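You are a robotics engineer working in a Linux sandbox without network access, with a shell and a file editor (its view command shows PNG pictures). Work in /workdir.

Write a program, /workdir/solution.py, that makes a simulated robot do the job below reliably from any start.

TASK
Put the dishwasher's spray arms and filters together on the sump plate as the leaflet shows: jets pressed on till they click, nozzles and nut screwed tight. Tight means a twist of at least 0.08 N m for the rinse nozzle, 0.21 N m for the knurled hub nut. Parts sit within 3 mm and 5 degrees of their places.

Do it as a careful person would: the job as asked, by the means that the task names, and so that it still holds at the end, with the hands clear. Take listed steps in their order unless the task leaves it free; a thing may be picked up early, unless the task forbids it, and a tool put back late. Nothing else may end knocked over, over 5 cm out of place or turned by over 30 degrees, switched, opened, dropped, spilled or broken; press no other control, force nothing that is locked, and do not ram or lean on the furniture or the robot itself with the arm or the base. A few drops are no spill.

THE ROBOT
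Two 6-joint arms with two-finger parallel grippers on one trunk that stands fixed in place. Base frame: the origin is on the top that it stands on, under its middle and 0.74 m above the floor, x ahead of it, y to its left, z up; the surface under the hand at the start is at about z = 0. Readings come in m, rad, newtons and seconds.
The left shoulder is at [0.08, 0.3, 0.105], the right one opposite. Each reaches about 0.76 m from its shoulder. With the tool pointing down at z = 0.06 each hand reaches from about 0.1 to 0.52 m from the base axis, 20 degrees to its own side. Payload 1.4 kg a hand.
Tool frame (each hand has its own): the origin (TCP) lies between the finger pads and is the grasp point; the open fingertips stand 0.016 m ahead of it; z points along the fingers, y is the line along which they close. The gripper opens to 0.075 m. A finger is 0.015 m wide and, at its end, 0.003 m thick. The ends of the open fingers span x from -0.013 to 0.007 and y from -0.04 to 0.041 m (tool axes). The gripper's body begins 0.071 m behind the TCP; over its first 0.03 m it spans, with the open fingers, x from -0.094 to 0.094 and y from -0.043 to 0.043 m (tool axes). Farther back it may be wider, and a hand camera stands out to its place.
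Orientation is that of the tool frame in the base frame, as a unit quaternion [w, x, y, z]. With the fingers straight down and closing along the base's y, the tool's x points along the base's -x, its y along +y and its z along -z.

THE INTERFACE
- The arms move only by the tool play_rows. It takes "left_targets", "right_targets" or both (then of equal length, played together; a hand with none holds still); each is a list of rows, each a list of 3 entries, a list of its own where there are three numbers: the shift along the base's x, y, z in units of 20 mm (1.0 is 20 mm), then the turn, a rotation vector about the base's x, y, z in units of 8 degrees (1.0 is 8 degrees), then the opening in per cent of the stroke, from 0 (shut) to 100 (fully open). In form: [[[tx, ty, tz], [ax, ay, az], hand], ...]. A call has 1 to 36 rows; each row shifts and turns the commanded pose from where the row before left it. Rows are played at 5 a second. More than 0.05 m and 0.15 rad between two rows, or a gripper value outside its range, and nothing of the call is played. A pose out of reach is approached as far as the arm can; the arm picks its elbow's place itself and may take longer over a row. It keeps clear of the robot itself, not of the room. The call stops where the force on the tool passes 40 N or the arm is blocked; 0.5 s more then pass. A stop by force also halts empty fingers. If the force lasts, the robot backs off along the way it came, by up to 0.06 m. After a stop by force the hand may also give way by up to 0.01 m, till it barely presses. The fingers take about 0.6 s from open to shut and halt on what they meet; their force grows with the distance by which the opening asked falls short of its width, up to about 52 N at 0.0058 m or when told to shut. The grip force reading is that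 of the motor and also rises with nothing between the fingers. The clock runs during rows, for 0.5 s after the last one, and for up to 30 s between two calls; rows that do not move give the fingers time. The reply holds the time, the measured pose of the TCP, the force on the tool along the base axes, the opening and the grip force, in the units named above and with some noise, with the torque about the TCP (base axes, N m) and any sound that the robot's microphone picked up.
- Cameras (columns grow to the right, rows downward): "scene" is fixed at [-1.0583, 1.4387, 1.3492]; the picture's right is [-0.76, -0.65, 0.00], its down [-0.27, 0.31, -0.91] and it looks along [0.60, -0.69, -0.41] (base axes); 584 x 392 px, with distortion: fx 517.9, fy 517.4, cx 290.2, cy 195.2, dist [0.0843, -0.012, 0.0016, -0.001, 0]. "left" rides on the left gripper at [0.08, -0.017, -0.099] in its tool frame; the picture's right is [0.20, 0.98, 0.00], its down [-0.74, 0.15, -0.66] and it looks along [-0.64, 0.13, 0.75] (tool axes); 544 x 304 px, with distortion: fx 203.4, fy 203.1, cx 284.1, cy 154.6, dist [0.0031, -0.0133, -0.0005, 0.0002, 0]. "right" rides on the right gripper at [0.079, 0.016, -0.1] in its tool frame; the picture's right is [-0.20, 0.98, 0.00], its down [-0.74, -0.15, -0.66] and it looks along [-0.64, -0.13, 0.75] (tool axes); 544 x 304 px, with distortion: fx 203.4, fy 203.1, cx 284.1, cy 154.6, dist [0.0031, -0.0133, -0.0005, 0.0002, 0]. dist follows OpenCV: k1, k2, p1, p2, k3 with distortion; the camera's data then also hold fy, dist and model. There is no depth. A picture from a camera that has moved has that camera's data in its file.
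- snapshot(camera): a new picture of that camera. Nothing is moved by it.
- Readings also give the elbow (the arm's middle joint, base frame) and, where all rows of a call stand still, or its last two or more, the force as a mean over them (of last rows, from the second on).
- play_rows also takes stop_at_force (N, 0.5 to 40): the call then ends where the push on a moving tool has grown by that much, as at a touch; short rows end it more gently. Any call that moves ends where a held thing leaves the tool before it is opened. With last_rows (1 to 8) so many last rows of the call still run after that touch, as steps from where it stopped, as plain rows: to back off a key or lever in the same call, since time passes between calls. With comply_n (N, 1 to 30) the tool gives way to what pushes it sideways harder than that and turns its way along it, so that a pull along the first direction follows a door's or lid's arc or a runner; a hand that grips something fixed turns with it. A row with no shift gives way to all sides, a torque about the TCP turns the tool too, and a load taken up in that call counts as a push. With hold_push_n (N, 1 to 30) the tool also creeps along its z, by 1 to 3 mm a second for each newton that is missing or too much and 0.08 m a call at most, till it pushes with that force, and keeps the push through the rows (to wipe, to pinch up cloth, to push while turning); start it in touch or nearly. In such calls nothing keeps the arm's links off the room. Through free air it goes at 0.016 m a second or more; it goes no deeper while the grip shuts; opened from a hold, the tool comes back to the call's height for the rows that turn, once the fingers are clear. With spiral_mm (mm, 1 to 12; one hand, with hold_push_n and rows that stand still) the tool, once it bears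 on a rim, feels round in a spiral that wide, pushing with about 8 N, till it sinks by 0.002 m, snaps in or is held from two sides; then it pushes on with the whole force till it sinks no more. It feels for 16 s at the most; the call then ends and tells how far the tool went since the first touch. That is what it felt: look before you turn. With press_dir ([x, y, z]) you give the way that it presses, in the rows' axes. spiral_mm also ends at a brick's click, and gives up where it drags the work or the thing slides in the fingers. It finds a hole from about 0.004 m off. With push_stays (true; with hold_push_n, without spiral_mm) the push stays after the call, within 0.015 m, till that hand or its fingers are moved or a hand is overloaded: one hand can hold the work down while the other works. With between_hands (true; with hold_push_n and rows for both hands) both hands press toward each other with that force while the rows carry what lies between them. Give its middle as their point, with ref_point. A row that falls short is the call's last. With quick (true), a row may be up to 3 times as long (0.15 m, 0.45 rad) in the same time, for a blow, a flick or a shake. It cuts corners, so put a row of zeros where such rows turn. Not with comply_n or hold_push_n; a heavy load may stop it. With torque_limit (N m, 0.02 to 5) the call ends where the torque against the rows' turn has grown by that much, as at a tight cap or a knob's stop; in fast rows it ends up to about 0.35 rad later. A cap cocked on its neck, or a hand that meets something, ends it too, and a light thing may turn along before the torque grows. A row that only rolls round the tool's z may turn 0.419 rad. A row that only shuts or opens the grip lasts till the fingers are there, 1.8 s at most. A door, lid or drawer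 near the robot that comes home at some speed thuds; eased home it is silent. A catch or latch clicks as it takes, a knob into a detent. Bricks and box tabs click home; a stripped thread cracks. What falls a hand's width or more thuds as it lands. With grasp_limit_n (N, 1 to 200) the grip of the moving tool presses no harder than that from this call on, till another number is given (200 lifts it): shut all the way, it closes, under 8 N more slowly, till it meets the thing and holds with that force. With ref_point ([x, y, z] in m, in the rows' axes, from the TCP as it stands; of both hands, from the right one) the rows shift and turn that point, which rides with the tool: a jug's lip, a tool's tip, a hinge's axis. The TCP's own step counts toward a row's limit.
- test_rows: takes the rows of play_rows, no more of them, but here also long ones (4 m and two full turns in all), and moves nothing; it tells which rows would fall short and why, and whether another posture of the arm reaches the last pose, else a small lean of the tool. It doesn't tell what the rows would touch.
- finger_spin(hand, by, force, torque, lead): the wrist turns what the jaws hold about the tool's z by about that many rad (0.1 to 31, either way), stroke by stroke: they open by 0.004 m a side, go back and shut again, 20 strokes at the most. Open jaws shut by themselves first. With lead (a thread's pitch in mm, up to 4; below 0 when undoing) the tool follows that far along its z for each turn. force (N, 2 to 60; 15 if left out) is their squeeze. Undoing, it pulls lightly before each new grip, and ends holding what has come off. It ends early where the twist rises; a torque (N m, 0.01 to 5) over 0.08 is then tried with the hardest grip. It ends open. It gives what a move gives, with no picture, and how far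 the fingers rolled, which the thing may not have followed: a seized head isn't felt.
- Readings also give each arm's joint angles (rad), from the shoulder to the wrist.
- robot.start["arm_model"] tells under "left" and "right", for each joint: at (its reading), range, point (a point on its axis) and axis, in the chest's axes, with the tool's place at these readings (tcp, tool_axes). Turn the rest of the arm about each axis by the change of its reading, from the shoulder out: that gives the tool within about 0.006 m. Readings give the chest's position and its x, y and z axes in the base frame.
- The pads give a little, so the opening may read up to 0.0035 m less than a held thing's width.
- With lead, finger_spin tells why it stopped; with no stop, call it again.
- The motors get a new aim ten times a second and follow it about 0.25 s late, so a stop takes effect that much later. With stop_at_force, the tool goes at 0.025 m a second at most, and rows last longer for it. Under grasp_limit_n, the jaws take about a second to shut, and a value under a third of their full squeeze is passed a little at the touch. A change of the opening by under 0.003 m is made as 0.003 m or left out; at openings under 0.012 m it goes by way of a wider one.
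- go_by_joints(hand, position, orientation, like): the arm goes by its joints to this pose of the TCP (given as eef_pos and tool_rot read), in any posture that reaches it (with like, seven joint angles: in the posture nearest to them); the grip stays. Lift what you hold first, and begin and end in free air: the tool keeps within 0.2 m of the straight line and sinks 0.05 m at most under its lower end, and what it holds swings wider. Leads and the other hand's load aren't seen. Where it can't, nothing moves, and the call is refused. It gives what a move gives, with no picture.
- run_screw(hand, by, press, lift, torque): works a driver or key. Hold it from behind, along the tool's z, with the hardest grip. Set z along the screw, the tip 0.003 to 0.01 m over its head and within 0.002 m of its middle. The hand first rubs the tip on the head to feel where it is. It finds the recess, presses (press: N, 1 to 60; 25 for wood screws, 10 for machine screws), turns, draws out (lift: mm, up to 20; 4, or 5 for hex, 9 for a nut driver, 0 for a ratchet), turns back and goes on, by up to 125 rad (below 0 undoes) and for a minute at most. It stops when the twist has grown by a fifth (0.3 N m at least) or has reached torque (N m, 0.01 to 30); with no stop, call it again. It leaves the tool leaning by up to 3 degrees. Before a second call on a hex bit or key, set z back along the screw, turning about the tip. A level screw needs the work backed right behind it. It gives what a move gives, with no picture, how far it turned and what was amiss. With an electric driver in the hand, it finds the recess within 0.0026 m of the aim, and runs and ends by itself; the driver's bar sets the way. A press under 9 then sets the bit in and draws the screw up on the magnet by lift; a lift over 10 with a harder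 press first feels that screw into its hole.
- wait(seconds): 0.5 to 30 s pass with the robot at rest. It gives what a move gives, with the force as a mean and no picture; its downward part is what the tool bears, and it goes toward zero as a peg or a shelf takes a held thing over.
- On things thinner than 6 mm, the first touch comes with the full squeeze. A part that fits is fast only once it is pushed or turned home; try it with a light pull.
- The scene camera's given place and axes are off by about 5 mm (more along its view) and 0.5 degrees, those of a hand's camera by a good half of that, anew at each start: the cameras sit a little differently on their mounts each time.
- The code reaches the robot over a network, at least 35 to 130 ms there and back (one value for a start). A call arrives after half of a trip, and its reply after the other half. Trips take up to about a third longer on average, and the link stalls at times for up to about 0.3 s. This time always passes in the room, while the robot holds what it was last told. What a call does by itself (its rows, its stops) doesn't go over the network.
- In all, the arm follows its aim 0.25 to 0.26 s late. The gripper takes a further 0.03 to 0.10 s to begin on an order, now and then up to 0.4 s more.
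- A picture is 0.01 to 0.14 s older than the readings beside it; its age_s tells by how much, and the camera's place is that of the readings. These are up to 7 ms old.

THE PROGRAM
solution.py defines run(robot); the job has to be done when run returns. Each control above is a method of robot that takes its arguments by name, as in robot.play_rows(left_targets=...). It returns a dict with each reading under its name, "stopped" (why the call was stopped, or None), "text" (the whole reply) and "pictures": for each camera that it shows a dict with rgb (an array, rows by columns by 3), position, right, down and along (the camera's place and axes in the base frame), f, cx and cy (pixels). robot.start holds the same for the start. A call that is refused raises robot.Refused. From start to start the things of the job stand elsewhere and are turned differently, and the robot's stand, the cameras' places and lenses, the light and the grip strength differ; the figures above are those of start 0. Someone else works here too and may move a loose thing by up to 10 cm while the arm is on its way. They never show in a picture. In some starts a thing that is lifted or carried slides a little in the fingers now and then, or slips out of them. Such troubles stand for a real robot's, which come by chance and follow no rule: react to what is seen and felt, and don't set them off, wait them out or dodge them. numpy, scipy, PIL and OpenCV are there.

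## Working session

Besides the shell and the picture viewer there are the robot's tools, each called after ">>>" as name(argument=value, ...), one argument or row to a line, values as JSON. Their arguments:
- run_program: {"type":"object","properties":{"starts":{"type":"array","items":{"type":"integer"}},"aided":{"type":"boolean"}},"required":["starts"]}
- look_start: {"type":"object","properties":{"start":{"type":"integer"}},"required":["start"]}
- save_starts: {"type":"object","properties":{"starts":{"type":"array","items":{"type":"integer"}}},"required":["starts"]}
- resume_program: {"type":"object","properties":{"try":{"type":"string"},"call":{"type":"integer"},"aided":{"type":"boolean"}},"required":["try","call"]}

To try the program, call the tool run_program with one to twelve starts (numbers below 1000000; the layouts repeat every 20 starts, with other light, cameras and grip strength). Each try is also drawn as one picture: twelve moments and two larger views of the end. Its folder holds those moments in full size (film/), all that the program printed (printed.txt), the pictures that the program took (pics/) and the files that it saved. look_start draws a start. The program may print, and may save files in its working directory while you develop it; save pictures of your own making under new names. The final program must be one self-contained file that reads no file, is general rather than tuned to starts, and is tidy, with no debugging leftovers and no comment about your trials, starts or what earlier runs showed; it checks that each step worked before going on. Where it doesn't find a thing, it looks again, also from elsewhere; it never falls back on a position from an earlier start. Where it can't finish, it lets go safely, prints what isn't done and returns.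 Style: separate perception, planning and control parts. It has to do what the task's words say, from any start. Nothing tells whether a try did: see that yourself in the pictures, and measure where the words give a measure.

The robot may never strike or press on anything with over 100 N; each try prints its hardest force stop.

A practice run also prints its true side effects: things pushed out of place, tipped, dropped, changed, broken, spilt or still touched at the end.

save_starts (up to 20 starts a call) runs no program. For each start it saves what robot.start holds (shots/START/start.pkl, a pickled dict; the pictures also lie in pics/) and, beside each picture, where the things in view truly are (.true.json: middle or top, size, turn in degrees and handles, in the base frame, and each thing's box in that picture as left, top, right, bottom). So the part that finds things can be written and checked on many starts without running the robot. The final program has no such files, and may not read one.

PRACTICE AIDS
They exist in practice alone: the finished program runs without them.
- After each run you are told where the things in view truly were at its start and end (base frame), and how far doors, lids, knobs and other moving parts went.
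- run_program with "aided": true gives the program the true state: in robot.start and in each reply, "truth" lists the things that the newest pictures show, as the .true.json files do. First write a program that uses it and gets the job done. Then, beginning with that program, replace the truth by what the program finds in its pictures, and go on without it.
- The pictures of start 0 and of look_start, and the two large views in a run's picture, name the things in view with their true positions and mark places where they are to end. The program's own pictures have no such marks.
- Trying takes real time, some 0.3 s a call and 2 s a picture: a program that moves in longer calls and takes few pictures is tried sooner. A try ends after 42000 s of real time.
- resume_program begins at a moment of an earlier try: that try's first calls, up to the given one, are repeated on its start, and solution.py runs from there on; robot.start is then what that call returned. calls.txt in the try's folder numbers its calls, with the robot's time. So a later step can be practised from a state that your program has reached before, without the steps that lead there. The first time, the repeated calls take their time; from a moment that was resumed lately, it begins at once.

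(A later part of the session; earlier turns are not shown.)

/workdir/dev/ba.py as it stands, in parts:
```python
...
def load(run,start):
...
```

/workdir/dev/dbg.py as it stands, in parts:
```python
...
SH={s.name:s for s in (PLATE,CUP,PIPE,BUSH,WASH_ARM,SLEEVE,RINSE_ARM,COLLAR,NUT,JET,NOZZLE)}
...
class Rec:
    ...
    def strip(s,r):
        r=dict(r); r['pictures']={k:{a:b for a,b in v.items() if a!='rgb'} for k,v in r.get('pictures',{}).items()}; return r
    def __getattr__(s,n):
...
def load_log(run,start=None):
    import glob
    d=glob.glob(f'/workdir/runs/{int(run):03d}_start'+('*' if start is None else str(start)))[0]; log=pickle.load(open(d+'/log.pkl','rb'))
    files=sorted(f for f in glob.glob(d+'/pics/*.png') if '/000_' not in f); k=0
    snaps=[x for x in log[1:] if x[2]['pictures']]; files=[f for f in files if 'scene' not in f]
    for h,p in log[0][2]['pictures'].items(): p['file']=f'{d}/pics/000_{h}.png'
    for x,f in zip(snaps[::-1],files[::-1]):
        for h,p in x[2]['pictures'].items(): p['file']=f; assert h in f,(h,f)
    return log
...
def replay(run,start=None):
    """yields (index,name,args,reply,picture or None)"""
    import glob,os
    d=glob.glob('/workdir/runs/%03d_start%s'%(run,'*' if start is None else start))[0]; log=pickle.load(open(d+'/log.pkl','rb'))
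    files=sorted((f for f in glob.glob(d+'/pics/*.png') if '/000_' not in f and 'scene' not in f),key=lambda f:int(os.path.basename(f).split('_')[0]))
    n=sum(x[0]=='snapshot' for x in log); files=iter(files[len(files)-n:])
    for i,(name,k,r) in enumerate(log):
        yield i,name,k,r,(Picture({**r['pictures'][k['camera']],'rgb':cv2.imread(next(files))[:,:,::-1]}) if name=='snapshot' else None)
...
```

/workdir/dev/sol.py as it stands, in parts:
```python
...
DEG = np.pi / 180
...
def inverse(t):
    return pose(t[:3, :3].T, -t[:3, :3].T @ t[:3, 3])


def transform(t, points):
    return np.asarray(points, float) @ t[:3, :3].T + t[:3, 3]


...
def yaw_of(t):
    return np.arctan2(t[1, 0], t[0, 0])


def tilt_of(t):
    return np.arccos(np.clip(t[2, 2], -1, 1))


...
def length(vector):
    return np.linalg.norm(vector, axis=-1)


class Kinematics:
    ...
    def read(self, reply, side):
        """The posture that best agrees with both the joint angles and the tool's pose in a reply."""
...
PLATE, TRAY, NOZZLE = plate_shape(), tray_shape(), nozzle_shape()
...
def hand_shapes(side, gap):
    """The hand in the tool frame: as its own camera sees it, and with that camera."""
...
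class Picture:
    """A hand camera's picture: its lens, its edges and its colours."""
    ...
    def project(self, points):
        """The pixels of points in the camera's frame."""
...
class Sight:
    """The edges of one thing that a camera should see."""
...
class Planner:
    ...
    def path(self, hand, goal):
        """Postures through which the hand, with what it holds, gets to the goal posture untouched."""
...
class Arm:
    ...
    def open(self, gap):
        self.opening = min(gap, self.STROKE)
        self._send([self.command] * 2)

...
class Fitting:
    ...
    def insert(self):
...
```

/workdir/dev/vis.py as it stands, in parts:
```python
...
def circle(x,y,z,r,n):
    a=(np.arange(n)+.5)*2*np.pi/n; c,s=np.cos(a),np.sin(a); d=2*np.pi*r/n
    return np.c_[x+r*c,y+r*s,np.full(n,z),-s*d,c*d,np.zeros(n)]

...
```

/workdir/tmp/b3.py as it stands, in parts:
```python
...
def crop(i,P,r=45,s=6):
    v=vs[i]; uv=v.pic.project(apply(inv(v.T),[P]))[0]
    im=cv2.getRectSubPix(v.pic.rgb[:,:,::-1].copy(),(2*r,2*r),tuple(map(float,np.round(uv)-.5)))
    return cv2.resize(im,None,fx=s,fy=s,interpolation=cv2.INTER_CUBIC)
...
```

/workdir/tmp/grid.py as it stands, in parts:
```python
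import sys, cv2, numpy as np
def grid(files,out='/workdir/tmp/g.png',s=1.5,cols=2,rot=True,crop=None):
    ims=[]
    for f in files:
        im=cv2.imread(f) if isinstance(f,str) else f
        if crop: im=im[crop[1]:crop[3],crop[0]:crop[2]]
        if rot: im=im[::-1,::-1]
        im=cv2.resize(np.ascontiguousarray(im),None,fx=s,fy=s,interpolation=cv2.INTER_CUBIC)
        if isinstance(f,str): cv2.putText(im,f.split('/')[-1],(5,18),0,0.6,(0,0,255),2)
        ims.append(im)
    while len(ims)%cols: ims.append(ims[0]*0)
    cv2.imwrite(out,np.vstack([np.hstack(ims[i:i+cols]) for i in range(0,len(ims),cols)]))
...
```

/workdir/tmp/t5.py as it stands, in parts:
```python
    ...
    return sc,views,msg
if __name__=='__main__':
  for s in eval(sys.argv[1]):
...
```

```bash
cd /workdir && cat > tmp/a1.py <<'E'
import sys; sys.path.insert(0,'/workdir/dev')
from dbg import *
run,s,a,b=map(int,sys.argv[1:5]); name=sys.argv[5] if len(sys.argv)>5 else 'rinse arm'
d='/workdir/runs/%03d_start%d'%(run,s)
log=pickle.load(open(d+'/log.pkl','rb')); looks={l[0]:l for l in pickle.load(open(d+'/looks.pkl','rb'))}
first=int(sys.argv[6]) if len(sys.argv)>6 else 0
for i in range(a,b):
    n,k,r=log[i-first]
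    T=[t for t in r.get('truth',[]) if t['name']==name]
    tr=' '.join('yaw %s tilt %s z %s'%(t['yaw'],t['tilt'],np.array(t['foot_top_z'])*1e3) for t in T)
    side='left' if 'left_targets' in k or k.get('camera')=='left' else 'right'
    rows=k.get(side+'_targets',[])
    es=''
    if i in looks:
        es=' '.join('est yaw %.1f tilt %.1f fit %.2f'%(yaw_of(p)/DEG,tilt_of(p)/DEG,f) for nm,p,f,se in looks[i][5] if nm==name)
    print(i,n[:4],len(rows),rows[0][2] and int(rows[0][2]) if rows else '','T',np.array(r.get(side+'_torque',[0]))[-1:],'F',np.array(r.get(side+'_wrist_force',[])),np.array(r.get(side+'_eef_pos',[]))*1e3,tr,es, (r.get('stopped') or '')[:30])
E
python3 tmp/a1.py 21 0 566 636
```

```text
566 snap 0  T [0] F [] [] yaw 35.0 tilt 0 z [106. 128.] est yaw 34.8 tilt 0.6 fit 0.49 
567 play 2 0.0 T [0.01] F [-2.6 -1.2 -1. ] [382.7 -20.2 156.2] yaw 35.0 tilt 0 z [106. 128.]  
568 play 5 0.0 T [0.] F [2.6 2.2 2.7] [381.8 -20.2 148. ] yaw 35.0 tilt 1 z [105. 129.]  
569 snap 0  T [0] F [] [] yaw 35.0 tilt 1 z [105. 129.] est yaw 35.9 tilt 0.8 fit 0.52 
570 play 18 0.0 T [0.07] F [-1.7 -2.3 -1.1] [379.3 -21.1 146. ] yaw 29.0 tilt 0 z [106. 128.]  
571 play 2 34 T [-0.03] F [-1.6 -3.2 -1.7] [378.9 -21.9 146.1] yaw 29.0 tilt 0 z [106. 128.]  
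572 play 17 34 T [-0.07] F [-2.3 -0.7 -0.6] [382.4 -21.  144.2] yaw 32.0 tilt 0 z [106. 128.]  
573 snap 0  T [0] F [] [] yaw 32.0 tilt 0 z [106. 128.] est yaw 32.7 tilt 0.8 fit 0.51 
574 play 2 34 T [-0.01] F [-2.7 -2.6 -2.5] [384.7 -23.1 145.7] yaw 32.0 tilt 0 z [106. 128.]  
575 play 3 0.0 T [-0.03] F [-0.2  0.4  0.4] [385.3 -22.9 145.8] yaw 32.0 tilt 0 z [106. 128.]  
576 play 17 0.0 T [0.06] F [-0.2 -0.6  1.4] [381.8 -23.  144.4] yaw 27.0 tilt 1 z [104. 130.]  
577 play 2 34 T [0.02] F [-0.9 -0.9  0.3] [381.2 -22.3 144.3] yaw 27.0 tilt 0 z [106. 128.]  
578 play 17 34 T [-0.01] F [-2.3 -1.5 -0.9] [384.2 -23.3 142.5] yaw 28.0 tilt 0 z [106. 128.]  
579 snap 0  T [0] F [] [] yaw 28.0 tilt 0 z [106. 128.] est yaw 28.9 tilt 0.6 fit 0.51 
580 play 2 34 T [-0.04] F [-0.3  0.  -0.3] [386.6 -26.2 143. ] yaw 28.0 tilt 0 z [106. 128.]  
581 play 3 0.0 T [-0.03] F [3.6 1.8 1.7] [387.  -26.5 143.2] yaw 28.0 tilt 0 z [106. 128.]  
582 play 18 0.0 T [0.03] F [-1.7 -2.6 -0.6] [383.4 -26.9 141.8] yaw 23.0 tilt 1 z [105. 129.]  
583 play 2 34 T [0.01] F [ 0.9 -0.5  0. ] [383.1 -27.  141.4] yaw 23.0 tilt 0 z [106. 128.]  
584 play 17 34 T [-0.02] F [-2.8 -3.1 -1.1] [386.2 -26.5 143.7] yaw 24.0 tilt 0 z [106. 128.]  
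585 snap 0  T [0] F [] [] yaw 24.0 tilt 0 z [106. 128.] est yaw 25.5 tilt 0.9 fit 0.54 
586 play 2 34 T [0.04] F [-4.7 -1.9 -2.8] [388.6 -29.8 145.4] yaw 24.0 tilt 0 z [106. 128.]  
587 play 3 0.0 T [0.] F [-3.1 -1.8  0.9] [388.9 -30.  144.7] yaw 24.0 tilt 0 z [106. 128.]  
588 play 18 0.0 T [0.04] F [-2.5 -2.1  0.6] [384.9 -30.3 143.6] yaw 20.0 tilt 1 z [104. 130.]  
589 play 2 34 T [0.01] F [-1.9 -3.5 -1.4] [384.3 -29.3 143.1] yaw 20.0 tilt 0 z [106. 128.]  
590 play 17 34 T [-0.05] F [0.8 1.  0.4] [388.8 -29.7 142.1] yaw 21.0 tilt 0 z [106. 128.]  
591 snap 0  T [0] F [] [] yaw 21.0 tilt 0 z [106. 128.] est yaw 22.4 tilt 0.8 fit 0.53 
592 play 2 34 T [0.03] F [2.8 2.6 0.7] [389.1 -31.9 140.1] yaw 21.0 tilt 1 z [103. 131.]  
593 play 2 34 T [-0.02] F [3.9 4.  2.1] [387.9 -33.4 143.4] yaw 21.0 tilt 0 z [106. 128.]  
594 play 3 0.0 T [0.02] F [2.7 2.1 0.7] [389.5 -32.  144.5] yaw 21.0 tilt 0 z [105. 128.]  
595 play 18 0.0 T [0.05] F [-1.1 -2.  -0.4] [385.1 -32.2 142.2] yaw 17.0 tilt 1 z [105. 129.]  
596 play 2 34 T [0.] F [-3.  -2.9 -1.4] [384.6 -32.6 142.1] yaw 17.0 tilt 0 z [106. 128.]  
597 play 17 34 T [-0.02] F [-2.5 -1.  -1.4] [389.3 -33.1 142.3] yaw 18.0 tilt 0 z [106. 128.]  
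598 snap 0  T [0] F [] [] yaw 18.0 tilt 0 z [106. 128.] est yaw 19.4 tilt 0.9 fit 0.53 
599 play 2 34 T [-0.03] F [1.4 2.9 0. ] [391.1 -36.  141.6] yaw 18.0 tilt 0 z [106. 128.]  
600 play 3 0.0 T [-0.03] F [2.8 1.8 0.4] [390.7 -36.2 142.3] yaw 18.0 tilt 0 z [106. 128.]  
601 play 17 0.0 T [0.06] F [-1.7 -3.6 -1. ] [386.3 -35.8 140.5] yaw 14.0 tilt 1 z [104. 130.]  
602 play 2 34 T [0.02] F [-0.4  0.  -0.5] [386.3 -35.7 140.6] yaw 14.0 tilt 0 z [106. 128.]  
603 play 17 34 T [-0.02] F [-2.7 -2.4 -2.9] [389.3 -35.4 142.3] yaw 15.0 tilt 0 z [106. 128.]  
604 snap 0  T [0] F [] [] yaw 15.0 tilt 0 z [106. 128.] est yaw 16.5 tilt 0.9 fit 0.53 
605 play 2 34 T [0.] F [3.  2.2 0.8] [391.8 -37.2 141.5] yaw 15.0 tilt 0 z [106. 128.]  
606 play 2 34 T [0.05] F [3.1 2.3 0.3] [391.  -38.3 143.4] yaw 15.0 tilt 0 z [106. 128.]  
607 play 3 0.0 T [-0.02] F [2.3 1.4 0.3] [391.1 -38.3 143.4] yaw 15.0 tilt 0 z [106. 128.]  
608 play 17 0.0 T [0.07] F [-1.2 -3.   0.2] [388.  -40.4 141.4] yaw 10.0 tilt 1 z [104. 130.]  
609 play 2 34 T [0.03] F [-1.1 -3.  -1.9] [386.4 -40.3 141.4] yaw 10.0 tilt 0 z [106. 128.]  
610 play 17 34 T [-0.01] F [-4.1 -2.  -2.4] [390.4 -39.9 140.9] yaw 12.0 tilt 0 z [106. 128.]  
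611 snap 0  T [0] F [] [] yaw 12.0 tilt 0 z [106. 128.] est yaw 13.0 tilt 1.0 fit 0.52 
612 play 2 34 T [-0.01] F [2.8 2.4 2.3] [393.8 -44.  143.2] yaw 12.0 tilt 0 z [106. 128.]  
613 play 2 34 T [-0.04] F [-0.9 -0.3 -2.2] [391.4 -43.2 138.5] yaw 12.0 tilt 3 z [100. 135.]  
614 play 3 0.0 T [0.01] F [ 0.2 -0.9  0.7] [392.5 -42.7 138.8] yaw 12.0 tilt 3 z [101. 134.]  
615 play 17 0.0 T [0.03] F [-2.  -3.2  0.6] [386.3 -42.3 140.4] yaw 7.0 tilt 2 z [105. 130.]  
616 play 2 34 T [0.05] F [-2.6 -2.6 -1.2] [386.4 -42.1 140.5] yaw 7.0 tilt 0 z [106. 128.]  
617 play 17 34 T [-0.03] F [-3.2 -1.  -1.5] [392.5 -41.5 142.1] yaw 9.0 tilt 0 z [106. 128.]  
618 snap 0  T [0] F [] [] yaw 9.0 tilt 0 z [106. 128.] est yaw 10.0 tilt 1.0 fit 0.52 
619 play 2 34 T [0.] F [2.5 2.6 0.6] [393.2 -45.7 141.8] yaw 9.0 tilt 0 z [106. 128.]  
620 play 3 0.0 T [0.01] F [ 3.   1.1 -0.2] [393.1 -46.  141.8] yaw 9.0 tilt 0 z [106. 128.]  
621 play 17 0.0 T [0.] F [-1.2 -0.7  0.1] [388.3 -45.2 140.5] yaw 5.0 tilt 1 z [104. 130.]  
622 play 2 34 T [0.02] F [-1.9 -3.1 -1.6] [387.3 -44.4 140. ] yaw 5.0 tilt 0 z [106. 128.]  
623 play 17 34 T [0.] F [-2.6 -2.  -1.6] [393.6 -44.5 141.4] yaw 6.0 tilt 0 z [106. 128.]  
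624 snap 0  T [0] F [] [] yaw 6.0 tilt 0 z [106. 128.] est yaw 7.7 tilt 1.2 fit 0.50 
625 play 2 34 T [0.02] F [2.7 2.2 0.5] [392.9 -48.  141. ] yaw 6.0 tilt 0 z [106. 128.]  
626 play 3 0.0 T [0.01] F [1.4 0.9 0.5] [393.2 -48.  140.9] yaw 7.0 tilt 0 z [106. 128.]  
627 play 17 0.0 T [-0.03] F [0.4 1.7 0.3] [390.3 -63.2 141.5] yaw -10.0 tilt 3 z [105. 130.]  stopped in row 7 (right hand):
628 play 2 0.0 T [0.31] F [ 1.1 -5.   4.3] [389.5 -62.2 140. ] yaw -12.0 tilt 3 z [103. 131.]  
629 play 2 0.0 T [0.08] F [2.8 0.8 2.6] [389.8 -63.4 140.6] yaw -12.0 tilt 3 z [104. 131.]  
630 play 2 0.0 T [0.06] F [ 1.1 -0.2  1.8] [389.9 -63.6 140.6] yaw -12.0 tilt 3 z [104. 131.]  
631 play 2 34 T [0.01] F [ 0.1 -1.4  1.3] [390.  -63.5 140.6] yaw -12.0 tilt 1 z [104. 130.]  
632 play 4 34 T [-0.01] F [-2.  -1.7 -2.8] [391.5 -62.7 163.5] yaw -12.0 tilt 0 z [106. 128.]  
633 snap 0  T [0] F [] [] yaw -12.0 tilt 0 z [106. 128.] est yaw -8.7 tilt 3.5 fit 0.37 
634 play 2 39 T [-0.02] F [-2.1 -2.  -0.9] [391.7 -62.6 163.6] yaw -12.0 tilt 0 z [106. 128.]  
635 play 21 39 T [-0.02] F [ 3.1 -1.8  0.8] [ 241.8 -457.2   56.5] yaw -12.0 tilt 0 z [106. 128.]  
```

```bash
cd /workdir && cat src/60_planner.py
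```

```text
# ======================================================================== planning

PAD = np.array([1., 0., 8.])    # where the pads hold a part, in the tool frame


def tool_pose(point, heading, lean):
    """The tool with its pads at the point, closing level, and leaning toward the heading. Takes arrays too."""
    heading, lean = np.broadcast_arrays(heading, lean)
    turn = Rotation.from_euler('ZY', np.stack([heading, np.pi - lean], -1).reshape(-1, 2)).as_matrix()
    result = np.zeros((*heading.shape, 4, 4))
    result[..., :3, :3], result[..., 3, 3] = turn.reshape(*heading.shape, 3, 3), 1
    result[..., :3, 3] = point - result[..., :3, :3] @ PAD
    return result


def heading_of(tool):
    return np.arctan2(-tool[..., 0, 1], tool[..., 1, 1])


def lean_of(tool):
    return np.arctan2(-tool[..., 2, 0], -tool[..., 2, 2])


def shifted(poses, shift):
    result = np.array(poses)
    result[..., :3, 3] += shift
    return result


class Grip:
    """How a kind of part is held: its width, how high the fingertips end, and how its flats repeat."""

    def __init__(self, width, tips, period=0.):
        self.width, self.tips, self.period, self.opening = width, tips, period, width + 13

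    def tools(self, where, heading, lean):
        height = self.tips + (FINGERTIP - PAD[2]) * np.cos(lean) + (7 - PAD[0]) * np.abs(np.sin(lean))
        return where @ tool_pose(np.multiply.outer(height, UP), heading - yaw_of(where), lean)

    def headings(self, where):
        return yaw_of(where) + np.arange(0, 2 * np.pi - 1e-6, self.period or 15 * DEG)


GRIPS = {CUP: Grip(15.2, 31), PIPE: Grip(23.2, 74), BUSH: Grip(31.8, 3), WASH_ARM: Grip(39.6, 3, np.pi),
         JET: Grip(15.8, 3), SLEEVE: Grip(25.2, 9), RINSE_ARM: Grip(29, 2.5, np.pi),
         NOZZLE: Grip(16.9, 2.5, np.pi / 3), COLLAR: Grip(27.6, 1.5), NUT: Grip(31, 4)}


class Thread:
    """How a part is screwed on. The twists, in newton metres, leave room for the joints' friction."""

    SWING = 60 * DEG    # each stroke turns the hand from so far one way to so far the other

    def __init__(self, turns, push, snug, tight, step):
        self.turn, self.push, self.snug, self.tight, self.step = turns * 2 * np.pi, push, snug, tight, step


THREADS = {NOZZLE: Thread(3, push=1, snug=.12, tight=.22, step=3 * DEG),
           NUT: Thread(6, push=3, snug=.15, tight=.38, step=1.5 * DEG)}


class Seat:
    """Where a part belongs: a pose on another thing.

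    The part enters straight down from `entry` above it, and comes to `rest` above it until it is fastened.
    The hand takes it down to `low`.
    """

    def __init__(self, shape, on, local, entry, rest=0., low=-3.):
        self.shape, self.on, self.local, self.entry, self.rest, self.low = shape, on, local, entry, rest, low
        self.swing = Thread.SWING * (shape in THREADS)
        self.part, self.turned, self.done = None, 0., False

    def pose(self):
        return self.on.pose() @ self.local


class Plan:
    """Which hand takes a part, how it leans, and its headings when taking and when fitting the part."""

    def __init__(self, cost, part, side, lean, taking, fitting):
        self.cost, self.part, self.side, self.lean, self.taking, self.fitting = cost, part, side, lean, taking, fitting


class Planner:
    LEANS = np.arange(0, 51, 5) * DEG
    ROOM = 18.  # kept from everything on the way
    SIGHTLINE = rotation([0, -25 * DEG, 0]) @ UP    # in the tool frame; the camera sees past the fingers this way

    def __init__(self, scene):
        self.scene, self.keep_out = scene, (UNSEEN, np.eye(4))

    def clearance(self, hand, tools, gap, ignoring=(), loaded=False):
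        """How near the hand, and what it holds if loaded, comes to anything at each of these poses."""
        shape = hand_shapes(hand.side, gap)[1]
        load = [thing for thing in self.scene.things if thing.rides_on(hand.tool)]
        bodies = [(shape, tools)] + [(thing.shape, tools @ thing.local) for thing in load if loaded]
        obstacles = [self.keep_out] + [(thing.shape, thing.pose()) for thing in self.scene.things
                                       if thing not in load and thing not in ignoring]
        obstacles += [(hand_shapes(other.side, other.gap)[1], other.tool.pose())
                      for other in self.scene.hands.values() if other is not hand and loaded]
        obstacles += [(SHOULDER, upright(*other.kinematics.base[:2])) for other in self.scene.hands.values()]
        result = np.full(len(tools), 60.)
        for body, poses in bodies:
            points = body.points @ np.swapaxes(poses[:, :3, :3], 1, 2) + poses[:, None, :3, 3]
            result = np.minimum(result, points[..., 2].min(1))
            low, high = points.min(1), points.max(1)
            for obstacle, where in obstacles:
                others = transform(where, obstacle.points)
                near = np.all((others.min(0) < high + 25) & (others.max(0) > low - 25), axis=1)
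                if near.any():
                    inward = obstacle.distance(transform(inverse(where), points[near])).min(1)
                    outward = body.distance((others - poses[near, None, :3, 3]) @ poses[near, :3, :3]).min(1)
                    result[near] = np.min([result[near], inward, outward], axis=0)
        return result

    def _costs(self, hand, tools, rises, gap, ignoring=(), least_room=.5):
        """What speaks against each tool pose, which must also be reached when risen by each of the rises."""
        postures, margins = hand.posture_for(np.array([shifted(tools, rise * UP) for rise in rises]))
        margins, costs = margins.min(0), np.full(len(tools), np.inf)
        reach = length(tools[:, :2, 3] - hand.kinematics.base[:2])
        able = margins > 2 * DEG
        if able.any():
            room = self.clearance(hand, shifted(tools[able], rises[0] * UP), gap, ignoring)
            costs[able] = (np.where(room > least_room, 3 / room.clip(.5, 10), np.inf) + 6 * DEG / margins[able].clip(0, .3)
                           + .5 * postures[0, able, 5] ** 2 + (reach[able] / 400) ** 2)
        return costs + (lean_of(tools) / (28 * DEG)) ** 2

    def _best_headings(self, hand, part, where, headings, rises, swing):
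        """For each lean, the cost of holding the part at this pose with the best of the headings, and that heading."""
        grip = GRIPS[part.shape]
        heading, lean = (each.ravel() for each in np.meshgrid(headings, self.LEANS))
        costs = np.mean([self._costs(hand, grip.tools(where, heading + turn, lean), rises, grip.opening, [part])
                         for turn in {-swing, 0, swing}], axis=0).reshape(len(self.LEANS), -1)
        return costs.min(1), headings[costs.argmin(1)]

    def plans(self, parts, seat):
        """The ways to bring one of these parts to the seat, best first."""
        grip, plans = GRIPS[seat.shape], []
        headings = (Grip(0, 0) if seat.swing else grip).headings(seat.pose())
        for side, hand in self.scene.hands.items():
            fitting_costs, fittings = self._best_headings(hand, seat.part or parts[0], seat.pose(), headings,
                                                          (max(seat.low, 0), seat.entry + 12), seat.swing)
            for part in parts if np.isfinite(fitting_costs).any() else ():
                costs, takings = (0, fittings + seat.swing) if part is seat.part else self._best_headings(
                    hand, part, part.pose(), grip.headings(part.pose()), (0, 30), 0)
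                plans += [Plan(cost, part, side, *rest)
                          for cost, *rest in zip(costs + fitting_costs, self.LEANS, takings, fittings) if np.isfinite(cost)]
        return sorted(plans, key=lambda plan: plan.cost)

    def nudges(self, seats, axis, angle):
        """The ways to turn a spray arm about its axis with the fingers around the part on one of these seats."""
        plans = []
        for seat, (side, hand) in ((seat, each) for seat in seats for each in self.scene.hands.items()):
            grip, riders = GRIPS[seat.shape], [thing for thing in self.scene.things if thing.rides_on(seat.on)]
            along = yaw_of(seat.pose()) + np.array([-25, 0, 25, 155, 180, 205]) * DEG
            heading, lean = (each.ravel() for each in np.meshgrid(along, self.LEANS))
            tools = grip.tools(seat.pose(), heading, lean)
            costs = (self._costs(hand, tools, (0, 30), grip.opening, [seat.part])
                     + self._costs(hand, turned(tools, axis, angle * UP), (0, 30), grip.opening, riders))
            plans += [Plan(cost, seat.part, side, *rest) for cost, *rest in zip(costs, lean, heading, heading + angle)
                      if np.isfinite(cost)]
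        return sorted(plans, key=lambda plan: plan.cost)

    def views(self, hand, point):
        """Tool poses from which the camera looks down on the point, each from another side."""
        heading, lean, height = (each.ravel() for each in np.meshgrid(
            np.arange(24) * 15 * DEG, np.arange(0, 31, 10) * DEG, point[2] + np.array([135, 180])))
        tools = tool_pose(np.multiply.outer(height, UP), heading, lean)
        eyes, rays = (tools @ hand.camera.local)[:, :3, 3], tools[:, :3, :3] @ self.SIGHTLINE
        tools = shifted(tools, point - eyes - rays * ((point[2] - eyes[:, 2]) / rays[:, 2])[:, None])
        costs = self._costs(hand, tools, (0,), hand.gap, least_room=self.ROOM) + (height < point[2] + 150) * .3
        costs[length(tools[:, :2, 3] - hand.kinematics.base[:2]) < 140] = np.inf
        while np.isfinite(costs).any():
            best = costs.argmin()
            yield tools[best]
            costs += 3 * np.exp(-(wrap(heading - heading[best]) / (35 * DEG)) ** 2)
            costs[best] = np.inf

    def _detours(self, hand, posture):
        """The posture itself, and others above it and nearer to the shoulder."""
        tool = hand.tool_at(posture)
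        point, heading, lean = transform(tool, PAD), heading_of(tool), lean_of(tool)
        inward = np.r_[hand.kinematics.base[:2] - point[:2], 0]
        detours = [posture]
        for rise, back in ((20, 0), (45, 0), (80, 0), (120, 0), (170, 0), (40, .2), (90, .2), (150, .3)):
            tools = tool_pose(point + rise * UP + back * inward, heading, lean + np.arange(0, 41, 8) * DEG)
            postures, margins = hand.posture_for(tools, np.tile(posture, (len(tools), 1)))
            detours += list(postures[margins > DEG][:1])
        return detours

    def path(self, hand, goal):
        """Postures through which the hand, with what it holds, gets to the goal posture untouched."""
        start = hand.joints.posture
        ends = hand.tool_at(np.array([start, goal]))
        end_room = self.clearance(hand, ends, hand.gap, loaded=True)
        known = {}

        def shortfall(a, b):
            key = a.tobytes() + b.tobytes()
            if key not in known:
                tools = hand.tool_at(np.linspace(a, b, int(length(b - a) / .03) + 3))
                wanted = (end_room - 1 + .15 * length(tools[:, None, :3, 3] - ends[:, :3, 3])).min(1)
                known[key] = (wanted.clip(None, self.ROOM) - self.clearance(hand, tools, hand.gap, loaded=True)).max()
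            return known[key]

        routes = [(start, a, b, goal) for a in self._detours(hand, start) for b in self._detours(hand, goal)]
        for route in sorted(routes, key=lambda route: length(np.diff(route, axis=0)).sum()):
            if all(shortfall(route[i], route[i + 1]) <= 0 for i in (0, 2, 1)):
                return [b for a, b in zip(route, route[1:]) if a is not b] or [goal]
        raise Trouble('there is no free way for the %s hand' % hand.side)
```

```bash
cd /workdir && cat > tmp/a2.py <<'E'
import sys; sys.path.insert(0,'/workdir/dev')
from dbg import *
run,s,a,b=map(int,sys.argv[1:5]); name=sys.argv[5]; near=np.array(eval(sys.argv[6]))
d='/workdir/runs/%03d_start%d'%(run,s)
log=pickle.load(open(d+'/log.pkl','rb')); looks={l[0]:l for l in pickle.load(open(d+'/looks.pkl','rb'))}
for i in range(a,b):
    n,k,r=log[i]
    if i not in looks: continue
    l=looks[i]
    E=[(p,f) for nm,p,f,se in l[5] if nm==name]
    p,f=min(E,key=lambda e:length(e[0][:2,3]-near)); near=p[:2,3]
    T=[t for t in r.get('truth',[]) if t['name']==name]
    t=min(T,key=lambda t:length(np.array(t['centre'][:2])*1e3-near)) if T else None
    print(i,l[1],'est',p[:3,3],'%.2f'%f,'cam',transform(inverse(l[2]),p[:3,3]),'tool',transform(inverse(l[3]),p[:3,3]),t and (np.array(t['centre'][:2])*1e3,np.array(t['foot_top_z'])*1e3),[(nm[:6],round(f,2),round(se,1)) for nm,p,f,se in l[5] if nm=='tray' and se])
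E
python3 tmp/a2.py 21 0 311 313 "wash jet" "(276,214)";python3 tmp/a2.py 21 0 384 410 "wash jet" "(276,214)"; sed -n 1,238p src/20_shapes.py
```

```text
312 left est [331.56 264.46   4.36] 0.64 cam [ 66.12 -92.25 236.25] tool [  3.94  63.59 138.21] (array([334., 265.]), array([ 4., 21.])) [('tray', np.float64(0.52), np.float64(0.6))]
388 right est [276.2  213.47   3.93] 0.51 cam [ -4.05 -49.61 154.98] tool [21.17  0.91 45.23] (array([278., 214.]), array([ 4., 21.])) [('tray', np.float64(0.54), np.float64(0.7))]
390 right est [276.11 213.57   4.03] 0.45 cam [ -1.   -28.38 153.53] tool [ 5.85  0.73 30.14] (array([278., 214.]), array([ 4., 21.])) [('tray', np.float64(0.52), np.float64(0.7))]
399 right est [277.05 215.26   4.07] 0.40 cam [ -2.76 -21.05 145.25] tool [ 6.17 -1.11 19.1 ] (array([277., 215.]), array([ 4., 21.])) [('tray', np.float64(0.54), np.float64(0.7))]
402 right est [331.88  49.35  81.96] 0.60 cam [216.12 -49.49 177.13] tool [-37.62 213.74  59.77] (array([333.,  53.]), array([82., 99.])) [('tray', np.float64(0.46), np.float64(0.3)), ('tray', np.float64(0.37), np.float64(0.5))]
404 right est [331.74  49.24  81.94] 0.62 cam [216.66 -42.78 175.24] tool [-41.45 213.45  53.94] (array([333.,  53.]), array([82., 99.])) [('tray', np.float64(0.37), np.float64(0.3)), ('tray', np.float64(0.31), np.float64(0.5))]
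409 right est [332.31  48.17  89.92] 0.54 cam [217.48 -24.13 167.04] tool [-50.04 212.33  35.48] (array([334.,  52.]), array([ 89., 107.])) [('tray', np.float64(0.56), np.float64(0.1)), ('tray', np.float64(0.29), np.float64(0.5))]


# ======================================================================== shapes of the parts and the hand
# An edge is sampled in rows of six numbers: a point, and the stretch of edge that it stands for.

NO_EDGES = np.zeros((0, 6))


def line_edge(start, end, spacing=2.5):
    start, end = np.asarray(start, float), np.asarray(end, float)
    count = int(np.ceil(length(end - start) / spacing))
    share = (np.arange(count)[:, None] + .5) / count
    return np.hstack([start + (end - start) * share, np.tile((end - start) / count, (count, 1))])


def circle_edge(centre, z, radius):
    count = int(8 + 1.8 * radius)
    angle = (np.arange(count) + .5) * 2 * np.pi / count
    c, s, arc = np.cos(angle), np.sin(angle), 2 * np.pi * radius / count
    return np.c_[centre[0] + radius * c, centre[1] + radius * s, np.full(count, z), -s * arc, c * arc, 0 * c]


def polygon_edge(corners, z, spacing=4., closed=True):
    pairs = zip(corners, np.roll(corners, -1, axis=0)[:None if closed else -1])
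    return np.vstack([line_edge([*a, z], [*b, z], spacing) for a, b in pairs])


def rounded_rectangle(half_x, half_y, radius):
    angles = (np.arange(4)[:, None] + np.linspace(0, 1, 4)) * np.pi / 2
    centres = np.array([[1, 1], [-1, 1], [-1, -1], [1, -1]]) * [half_x - radius, half_y - radius]
    return (centres[:, None] + radius * np.stack([np.cos(angles), np.sin(angles)], -1)).reshape(-1, 2)


class Round:
    """An upright cylinder or cone, perhaps bored through. `shows` names the edges that can be seen."""

    def __init__(self, bottom, top, radius, top_radius=None, bore=0., at=(0, 0), shows='top foot sides bore'):
        self.bottom, self.top, self.radius, self.bore = bottom, top, radius, bore
        self.top_radius = radius if top_radius is None else top_radius
        self.slope = (self.top_radius - radius) / (top - bottom)
        self.at, self.shows_sides = np.array(at, float), 'sides' in shows
        circles = {'top': (top, self.top_radius), 'foot': (bottom, radius), 'bore': (top, bore)}
        self.rims = np.vstack([NO_EDGES] + [circle_edge(at, z, r) for name, (z, r) in circles.items()
                                            if name in shows and r])

    def points(self):
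        """Some points all over its side."""
        heights = np.linspace(self.bottom, self.top, int((self.top - self.bottom) / 10) + 2)
        return np.vstack([circle_edge(self.at, z, self.radius + self.slope * (z - self.bottom))[::2, :3]
                          for z in heights])

    def edges(self, eye):
        away = eye[:2] - self.at
        cosine = (self.radius + self.slope * (eye[2] - self.bottom)) / max(length(away), 1e-6)
        if not self.shows_sides or abs(cosine) >= 1:
            return self.rims
        angles = np.arctan2(away[1], away[0]) + np.array([1, -1]) * np.arccos(cosine)
        return np.vstack([self.rims] + [
            line_edge([*self.at + self.radius * way, self.bottom], [*self.at + self.top_radius * way, self.top])
            for way in np.c_[np.cos(angles), np.sin(angles)]])

    def _crossing(self, eye, rays, radius, slope):
        """Where the rays enter and leave an endless cone, in shares of their length."""
        away, width, growth = eye[:2] - self.at, radius + slope * (eye[2] - self.bottom), slope * rays[:, 2]
        a = rays[:, 0] ** 2 + rays[:, 1] ** 2 - growth ** 2 + 1e-9
        b = rays[:, :2] @ away - width * growth
        square = b * b - a * (away @ away - width ** 2)
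        root = np.sqrt(np.maximum(square, 0))
        first, second = (-b - root) / a, (-b + root) / a
        enter = np.where((a > 0) | (growth > 0), first, -np.inf)
        leave = np.where((a > 0) | (growth <= 0), second, np.inf)
        return np.where(square > 0, enter, np.inf), leave

    def hides(self, eye, rays, skin=0.25):
        ends = (np.array([[self.bottom + skin / 5], [self.top - skin / 5]]) - eye[2]) / (rays[:, 2] + 1e-9)
        enter, leave = self._crossing(eye, rays, self.radius - skin, self.slope)
        enter, leave = np.maximum(enter, ends.min(0)).clip(0), np.minimum(leave, ends.max(0)).clip(None, 1)
        hidden = leave > enter
        if self.bore:
            bore_enter, bore_leave = self._crossing(eye, rays, self.bore + skin, 0)
            hidden &= (bore_enter > enter) | (bore_leave < leave)
        return hidden

    def distance(self, points):
        z, out = points[..., 2], length(points[..., :2] - self.at)
        side = out - self.radius - self.slope * (z.clip(self.bottom, self.top) - self.bottom)
        if self.bore:
            side = np.maximum(side, self.bore - out)
        return np.maximum(side, np.maximum(self.bottom - z, z - self.top))


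class Block:
    """The convex solid around some corners, with those of its edges that can be seen."""

    def __init__(self, corners, *edges):
        self.corners = np.array(corners, float)
        planes = np.unique(np.round(ConvexHull(self.corners).equations, 5), axis=0)
        self.normals, self.offsets = planes[:, :3], planes[:, 3]
        self.lines = np.vstack([NO_EDGES, *edges])

    @classmethod
    def prism(cls, polygon, bottom, top, *edges):
        return cls([(x, y, z) for x, y in polygon for z in (bottom, top)], *edges)

    def points(self):
        return np.vstack([self.corners, self.lines[::2, :3]])

    def edges(self, eye):
        return self.lines

    def hides(self, eye, rays, skin=0.1):
        towards = rays @ self.normals.T + 1e-9
        share = -(self.offsets + skin + self.normals @ eye) / towards
        enter, leave = np.where(towards < 0, share, 0).max(1), np.where(towards > 0, share, 1).min(1)
        return leave.clip(None, 1) > enter.clip(0)

    def distance(self, points):
        return (points @ self.normals.T + self.offsets).max(-1)


class Shape:
    """A kind of thing. Its origin is the middle of its underside; a long thing lies along x."""

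    def __init__(self, name, colour, solids, patch, period=0.):
        self.name, self.colour, self.solids = name, colour, solids
        self.patch = np.array(patch, float)     # points that show its colour
        self.period = period                    # the turn after which it looks the same; 0 if it is round
        self.points = np.vstack([solid.points() for solid in solids])
        self.reach, self.height = length(self.points[:, :2]).max(), self.points[:, 2].max()
        self.box = self.points.min(0), self.points.max(0)

    def edges(self, eye):
        return np.vstack([solid.edges(eye) for solid in self.solids])

    def hides(self, eye, rays, **skin):
        return np.any([solid.hides(eye, rays, **skin) for solid in self.solids], axis=0)

    def distance(self, points):
        """The distance of points from the shape; far from it, a lower bound."""
        result = length(points - points.clip(*self.box))
        near = result < 25
        result[near] = np.min([solid.distance(points[near]) for solid in self.solids], axis=0)
        return result


def ring_points(radius, z):
    return circle_edge((0, 0), z, radius)[::3, :3]


def ring_shape(name, colour, radius, bore, height):
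    return Shape(name, colour, [Round(.5, height - .5, radius, bore=bore)], ring_points((radius + bore) / 2, height))


def spray_arm_shape(name, colour, hub, bore, foot, height, reach, widths, studs, stud_radius, stud_top):
    solids = [Round(foot, height, hub, bore=bore)]
    root = np.sqrt(hub ** 2 - widths[0] ** 2)
    for side in (1, -1):
        blade = side * np.array([(root, -widths[0]), (reach, -widths[1]), (reach, widths[1]), (root, widths[0])])
        solids.append(Block.prism(blade, foot, height, *(polygon_edge(blade, z, closed=False) for z in (foot, height))))
        solids += [Round(height, stud_top, stud_radius, at=(side * x, 0), shows='top sides') for x in studs]
    patch = [(side * x, 0, height / 2) for side in (1, -1) for x in np.linspace(hub + 5, reach - 8, 8)]
    return Shape(name, colour, solids, patch, np.pi)


def plate_shape():
    outline = rounded_rectangle(84.3, 159.7, 8)
    solids = [Block.prism(outline, 0, PLATE_FLOOR, polygon_edge(outline, .4, 5), polygon_edge(outline, 10.6, 5)),
              Round(PLATE_FLOOR, 26.1, 15.8, bore=12.9, at=SOCKET),
              Round(PLATE_FLOOR, 13.1, 25.2, shows='foot sides'), Round(13.1, 23.6, 25.2, 16.8, shows='sides'),
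              Round(23.6, 51.6, 16.8, shows='top sides'), Round(51.6, 121, 6.9),
              Round(121, SPINDLE_TOP, 3.85, shows='top sides')]
    for seat in SEATS:
        solids += [Round(PLATE_FLOOR, 20, 26.3, bore=23.5, at=seat, shows='foot sides bore'),
                   Round(0, PLATE_FLOOR + .3, 19.2, at=seat, shows='top')]
    return Shape('sump plate', 'grey', solids, rounded_rectangle(70, 145, 40) @ np.eye(2, 3) + 8 * UP, 2 * np.pi)


def tray_shape():
    outline = rounded_rectangle(145.7, 113.3, 12)
    solids = [Block.prism(outline, 0, TRAY_FLOOR - .1, polygon_edge(outline, .4, 6), polygon_edge(outline, 9.5, 6))]
    return Shape('tray', 'grey', solids, rounded_rectangle(130, 98, 60) @ np.eye(2, 3) + 4 * UP, np.pi)


def nozzle_shape():
    corners = 9.8 * np.array([(np.cos(a), np.sin(a)) for a in np.arange(6) * np.pi / 3])
    edges = [polygon_edge(corners, z, 2) for z in (.4, 11)] + [line_edge([*c, .4], [*c, 11]) for c in corners]
    solids = [Block.prism(corners, .4, 11, *edges), Round(11, 17, 8.8, 3.4, shows='top sides')]
    return Shape('rinse nozzle', 'golden', solids, ring_points(6, 8), np.pi / 3)


TRAY_FLOOR, PLATE_FLOOR, SPINDLE_TOP = 4., 7., 138.8
SEATS, SOCKET = ((-35.5, 72.2), (-35.5, -72.2)), (58., -132.3)
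JET_STUDS, NOZZLE_STUDS = (45., 78., 111.), (58., 106.3)

PLATE, TRAY, NOZZLE = plate_shape(), tray_shape(), nozzle_shape()
BUSH = ring_shape('bearing bush', 'white', 15.8, 7.4, 12)
SLEEVE = ring_shape('spacer sleeve', 'dark', 12.6, 7.2, 24)
COLLAR = ring_shape('top collar', 'green', 13.55, 3.9, 8)
NUT = ring_shape('knurled hub nut', 'dark', 15.25, 3.8, 16)
PIPE = Shape('overflow pipe', 'dark', [Round(.4, 92.6, 11.6, bore=8.4)], [z * UP for z in range(10, 85, 8)])
JET = Shape('wash jet', 'golden', [Round(.4, 12.7, 7.85), Round(12.7, 17, 7.85, 3.7, bore=1.5, shows='sides bore')],
            ring_points(5, 8))
CUP = Shape('filter cup', 'grey', [Round(.4, 25.8, 22.4, 21.6, bore=21, shows='top foot sides'), Round(0, 1, 21, shows=''),
                                   Round(32.3, 41, 7.7)], ring_points(16, 15))
WASH_ARM = spray_arm_shape('wash arm', 'blue', 19.8, 7.6, 1.7, 17.6, 124.4, (15.5, 10.6), JET_STUDS, 3.8, 25.3)
RINSE_ARM = spray_arm_shape('rinse arm', 'grey', 14.7, 7.9, .3, 13.7, 117.5, (6.3, 6.3), NOZZLE_STUDS, 2.3, 21.4)

FLOORS = {TRAY: TRAY_FLOOR, PLATE: PLATE_FLOOR}

# Room that the hands keep out of. The leaflet's is given from the middle between the two trays.
SHOULDER = Shape('shoulder', None, [Round(0, 160, 66)], [])
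LEAFLET = Shape('leaflet', None, [Block([(x, y, z) for x, z in ((146, 0), (258, 280), (330, 0)) for y in (-212, 212)])], [])
UNSEEN = Shape('what is not yet seen', None, [Block.prism([(x, y) for x in (170, 600) for y in (-half, half)], 0, top)
                                              for half, top in ((700, 98), (230, 142))], [])

FINGERTIP = 14.     # how far the fingers reach beyond the tool's origin


def hand_shapes(side, gap):
    """The hand in the tool frame: as its own camera sees it, and with that camera."""
    solids = []
    for near in (True, False):
        shoulder = (24.8, -54.8) if near else (22.7, -49.5)
        mirror = np.array([1, 1 if near == (side == 'right') else -1, 1])
        root, knee, waist, tip, tip_in, tip_back, waist_in, waist_back, root_back, *rest = mirror * (np.array([
            (7, shoulder[0], -68), (7, *shoulder), (7, 7.26, -12.7), (7, 2.52, FINGERTIP), (7, -.22, FINGERTIP),
            (-6.3, -.22, FINGERTIP), (6.1, 1, -12.7), (-29.4, 1.05, -12.7), (-77.1, 3.68, -68),
            (-6.3, 2.3, FINGERTIP), (-29.4, 6, -12.7), (-77.1, 23, -68), (6, 2.5, -68)]) + [0, gap / 2, 0])
        seen = [line_edge(a + (b - a) * .08, a + (b - a) * share) for a, b, share in
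                ((knee, waist, .92), (waist, tip, .92), (tip, tip_in, .92), (tip_in, tip_back, .92),
                 (tip_back, root_back, .56))]
        solids += [Block([waist, tip, tip_in, tip_back, waist_in, waist_back, *rest[:2]], *seen),
                   Block([root, knee, waist, waist_in, waist_back, root_back, *rest[1:]])]
    half = max(54, gap / 2 + 26)
    solids.append(Block.prism([(-94, -half), (7.5, -half), (7.5, half), (-94, half)], -130, -66))
    lens = [(x, y * (1 if side == 'right' else -1), z) for y in (-9, 41)
            for x, z in ((98, -83), (62, -113), (114, -102), (78, -132))]
    return Shape('hand', 'dark', solids, []), Shape('hand', 'dark', solids + [Block(lens)], [])
```

```bash
cd /workdir && cat > tmp/show.py <<'E'
"""show.py run start scale crop(x0,y0,x1,y1|all) calls... : pictures with the estimated things drawn"""
import sys; sys.path.insert(0,'/workdir/dev')
from dbg import *
import glob,os
def pictures(run,s):
    d='/workdir/runs/%03d_start%d'%(run,s); log=pickle.load(open(d+'/log.pkl','rb')); looks={l[0]:l for l in pickle.load(open(d+'/looks.pkl','rb'))}
    first=int(open(d+'/first.txt').read()) if os.path.exists(d+'/first.txt') else 0
    files=sorted((f for f in glob.glob(d+'/pics/*.png') if '/000_' not in f and 'scene' not in f),key=lambda f:int(os.path.basename(f).split('_')[0]))
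    snaps=[i for i,x in enumerate(log) if x[0]=='snapshot']; files=dict(zip(snaps[::-1],files[::-1]))
    def get(c):
        n,k,r=log[c-first]; return Picture({**r['pictures'][k['camera']],'rgb':cv2.imread(files[c-first])[:,:,::-1]}),looks.get(c),r
    return get,[i+first for i in snaps]
ALL={**SH,'tray':TRAY}
def draw(pic,look,s,crop,edges=True):
    im=cv2.resize(pic.rgb[:,:,::-1].astype('u1'),None,fx=s,fy=s,interpolation=cv2.INTER_CUBIC)
    if look and edges:
        _,side,cam,tool,gap,things=look
        sc=[(ALL[n],p) for n,p,f,se in things]+[(hand_shapes(side,gap)[0],tool)]
        for x in sc:
            si=Sight(pic,cam,*x,[o for o in sc if o is not x and o[0] is not TRAY])
            for p in pic.project(si.points): cv2.circle(im,tuple(np.round(((p+.5)*s-.5)*16).astype(int)),12,(0,0,255),-1,cv2.LINE_AA,4)
    if crop: im=im[int(crop[1]*s):int(crop[3]*s),int(crop[0]*s):int(crop[2]*s)]
    return im[::-1,::-1].copy()
if __name__=='__main__':
    run,st,s=int(sys.argv[1]),int(sys.argv[2]),float(sys.argv[3]); crop=None if sys.argv[4]=='all' else eval(sys.argv[4])
    get,snaps=pictures(run,st); ims=[]
    for a in sys.argv[5:]:
        c=int(a.rstrip('r')); c=min(x for x in snaps if x>=c); pic,look,r=get(c); im=draw(pic,look,s,crop,not a.endswith('r'))
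        cv2.putText(im,str(c),(3,14),0,.5,(0,255,255),1); ims.append(im)
    cols=max(1,min(len(ims),1400//ims[0].shape[1])); ims+=[0*ims[0]]*(-len(ims)%cols)
    cv2.imwrite('/workdir/tmp/g.png',np.vstack([np.hstack(ims[i:i+cols]) for i in range(0,len(ims),cols)]))
E
python3 tmp/show.py 21 0 5 "(240,70,330,160)" 390 399 399r 404 404r 409
```

```text
(no output)
```

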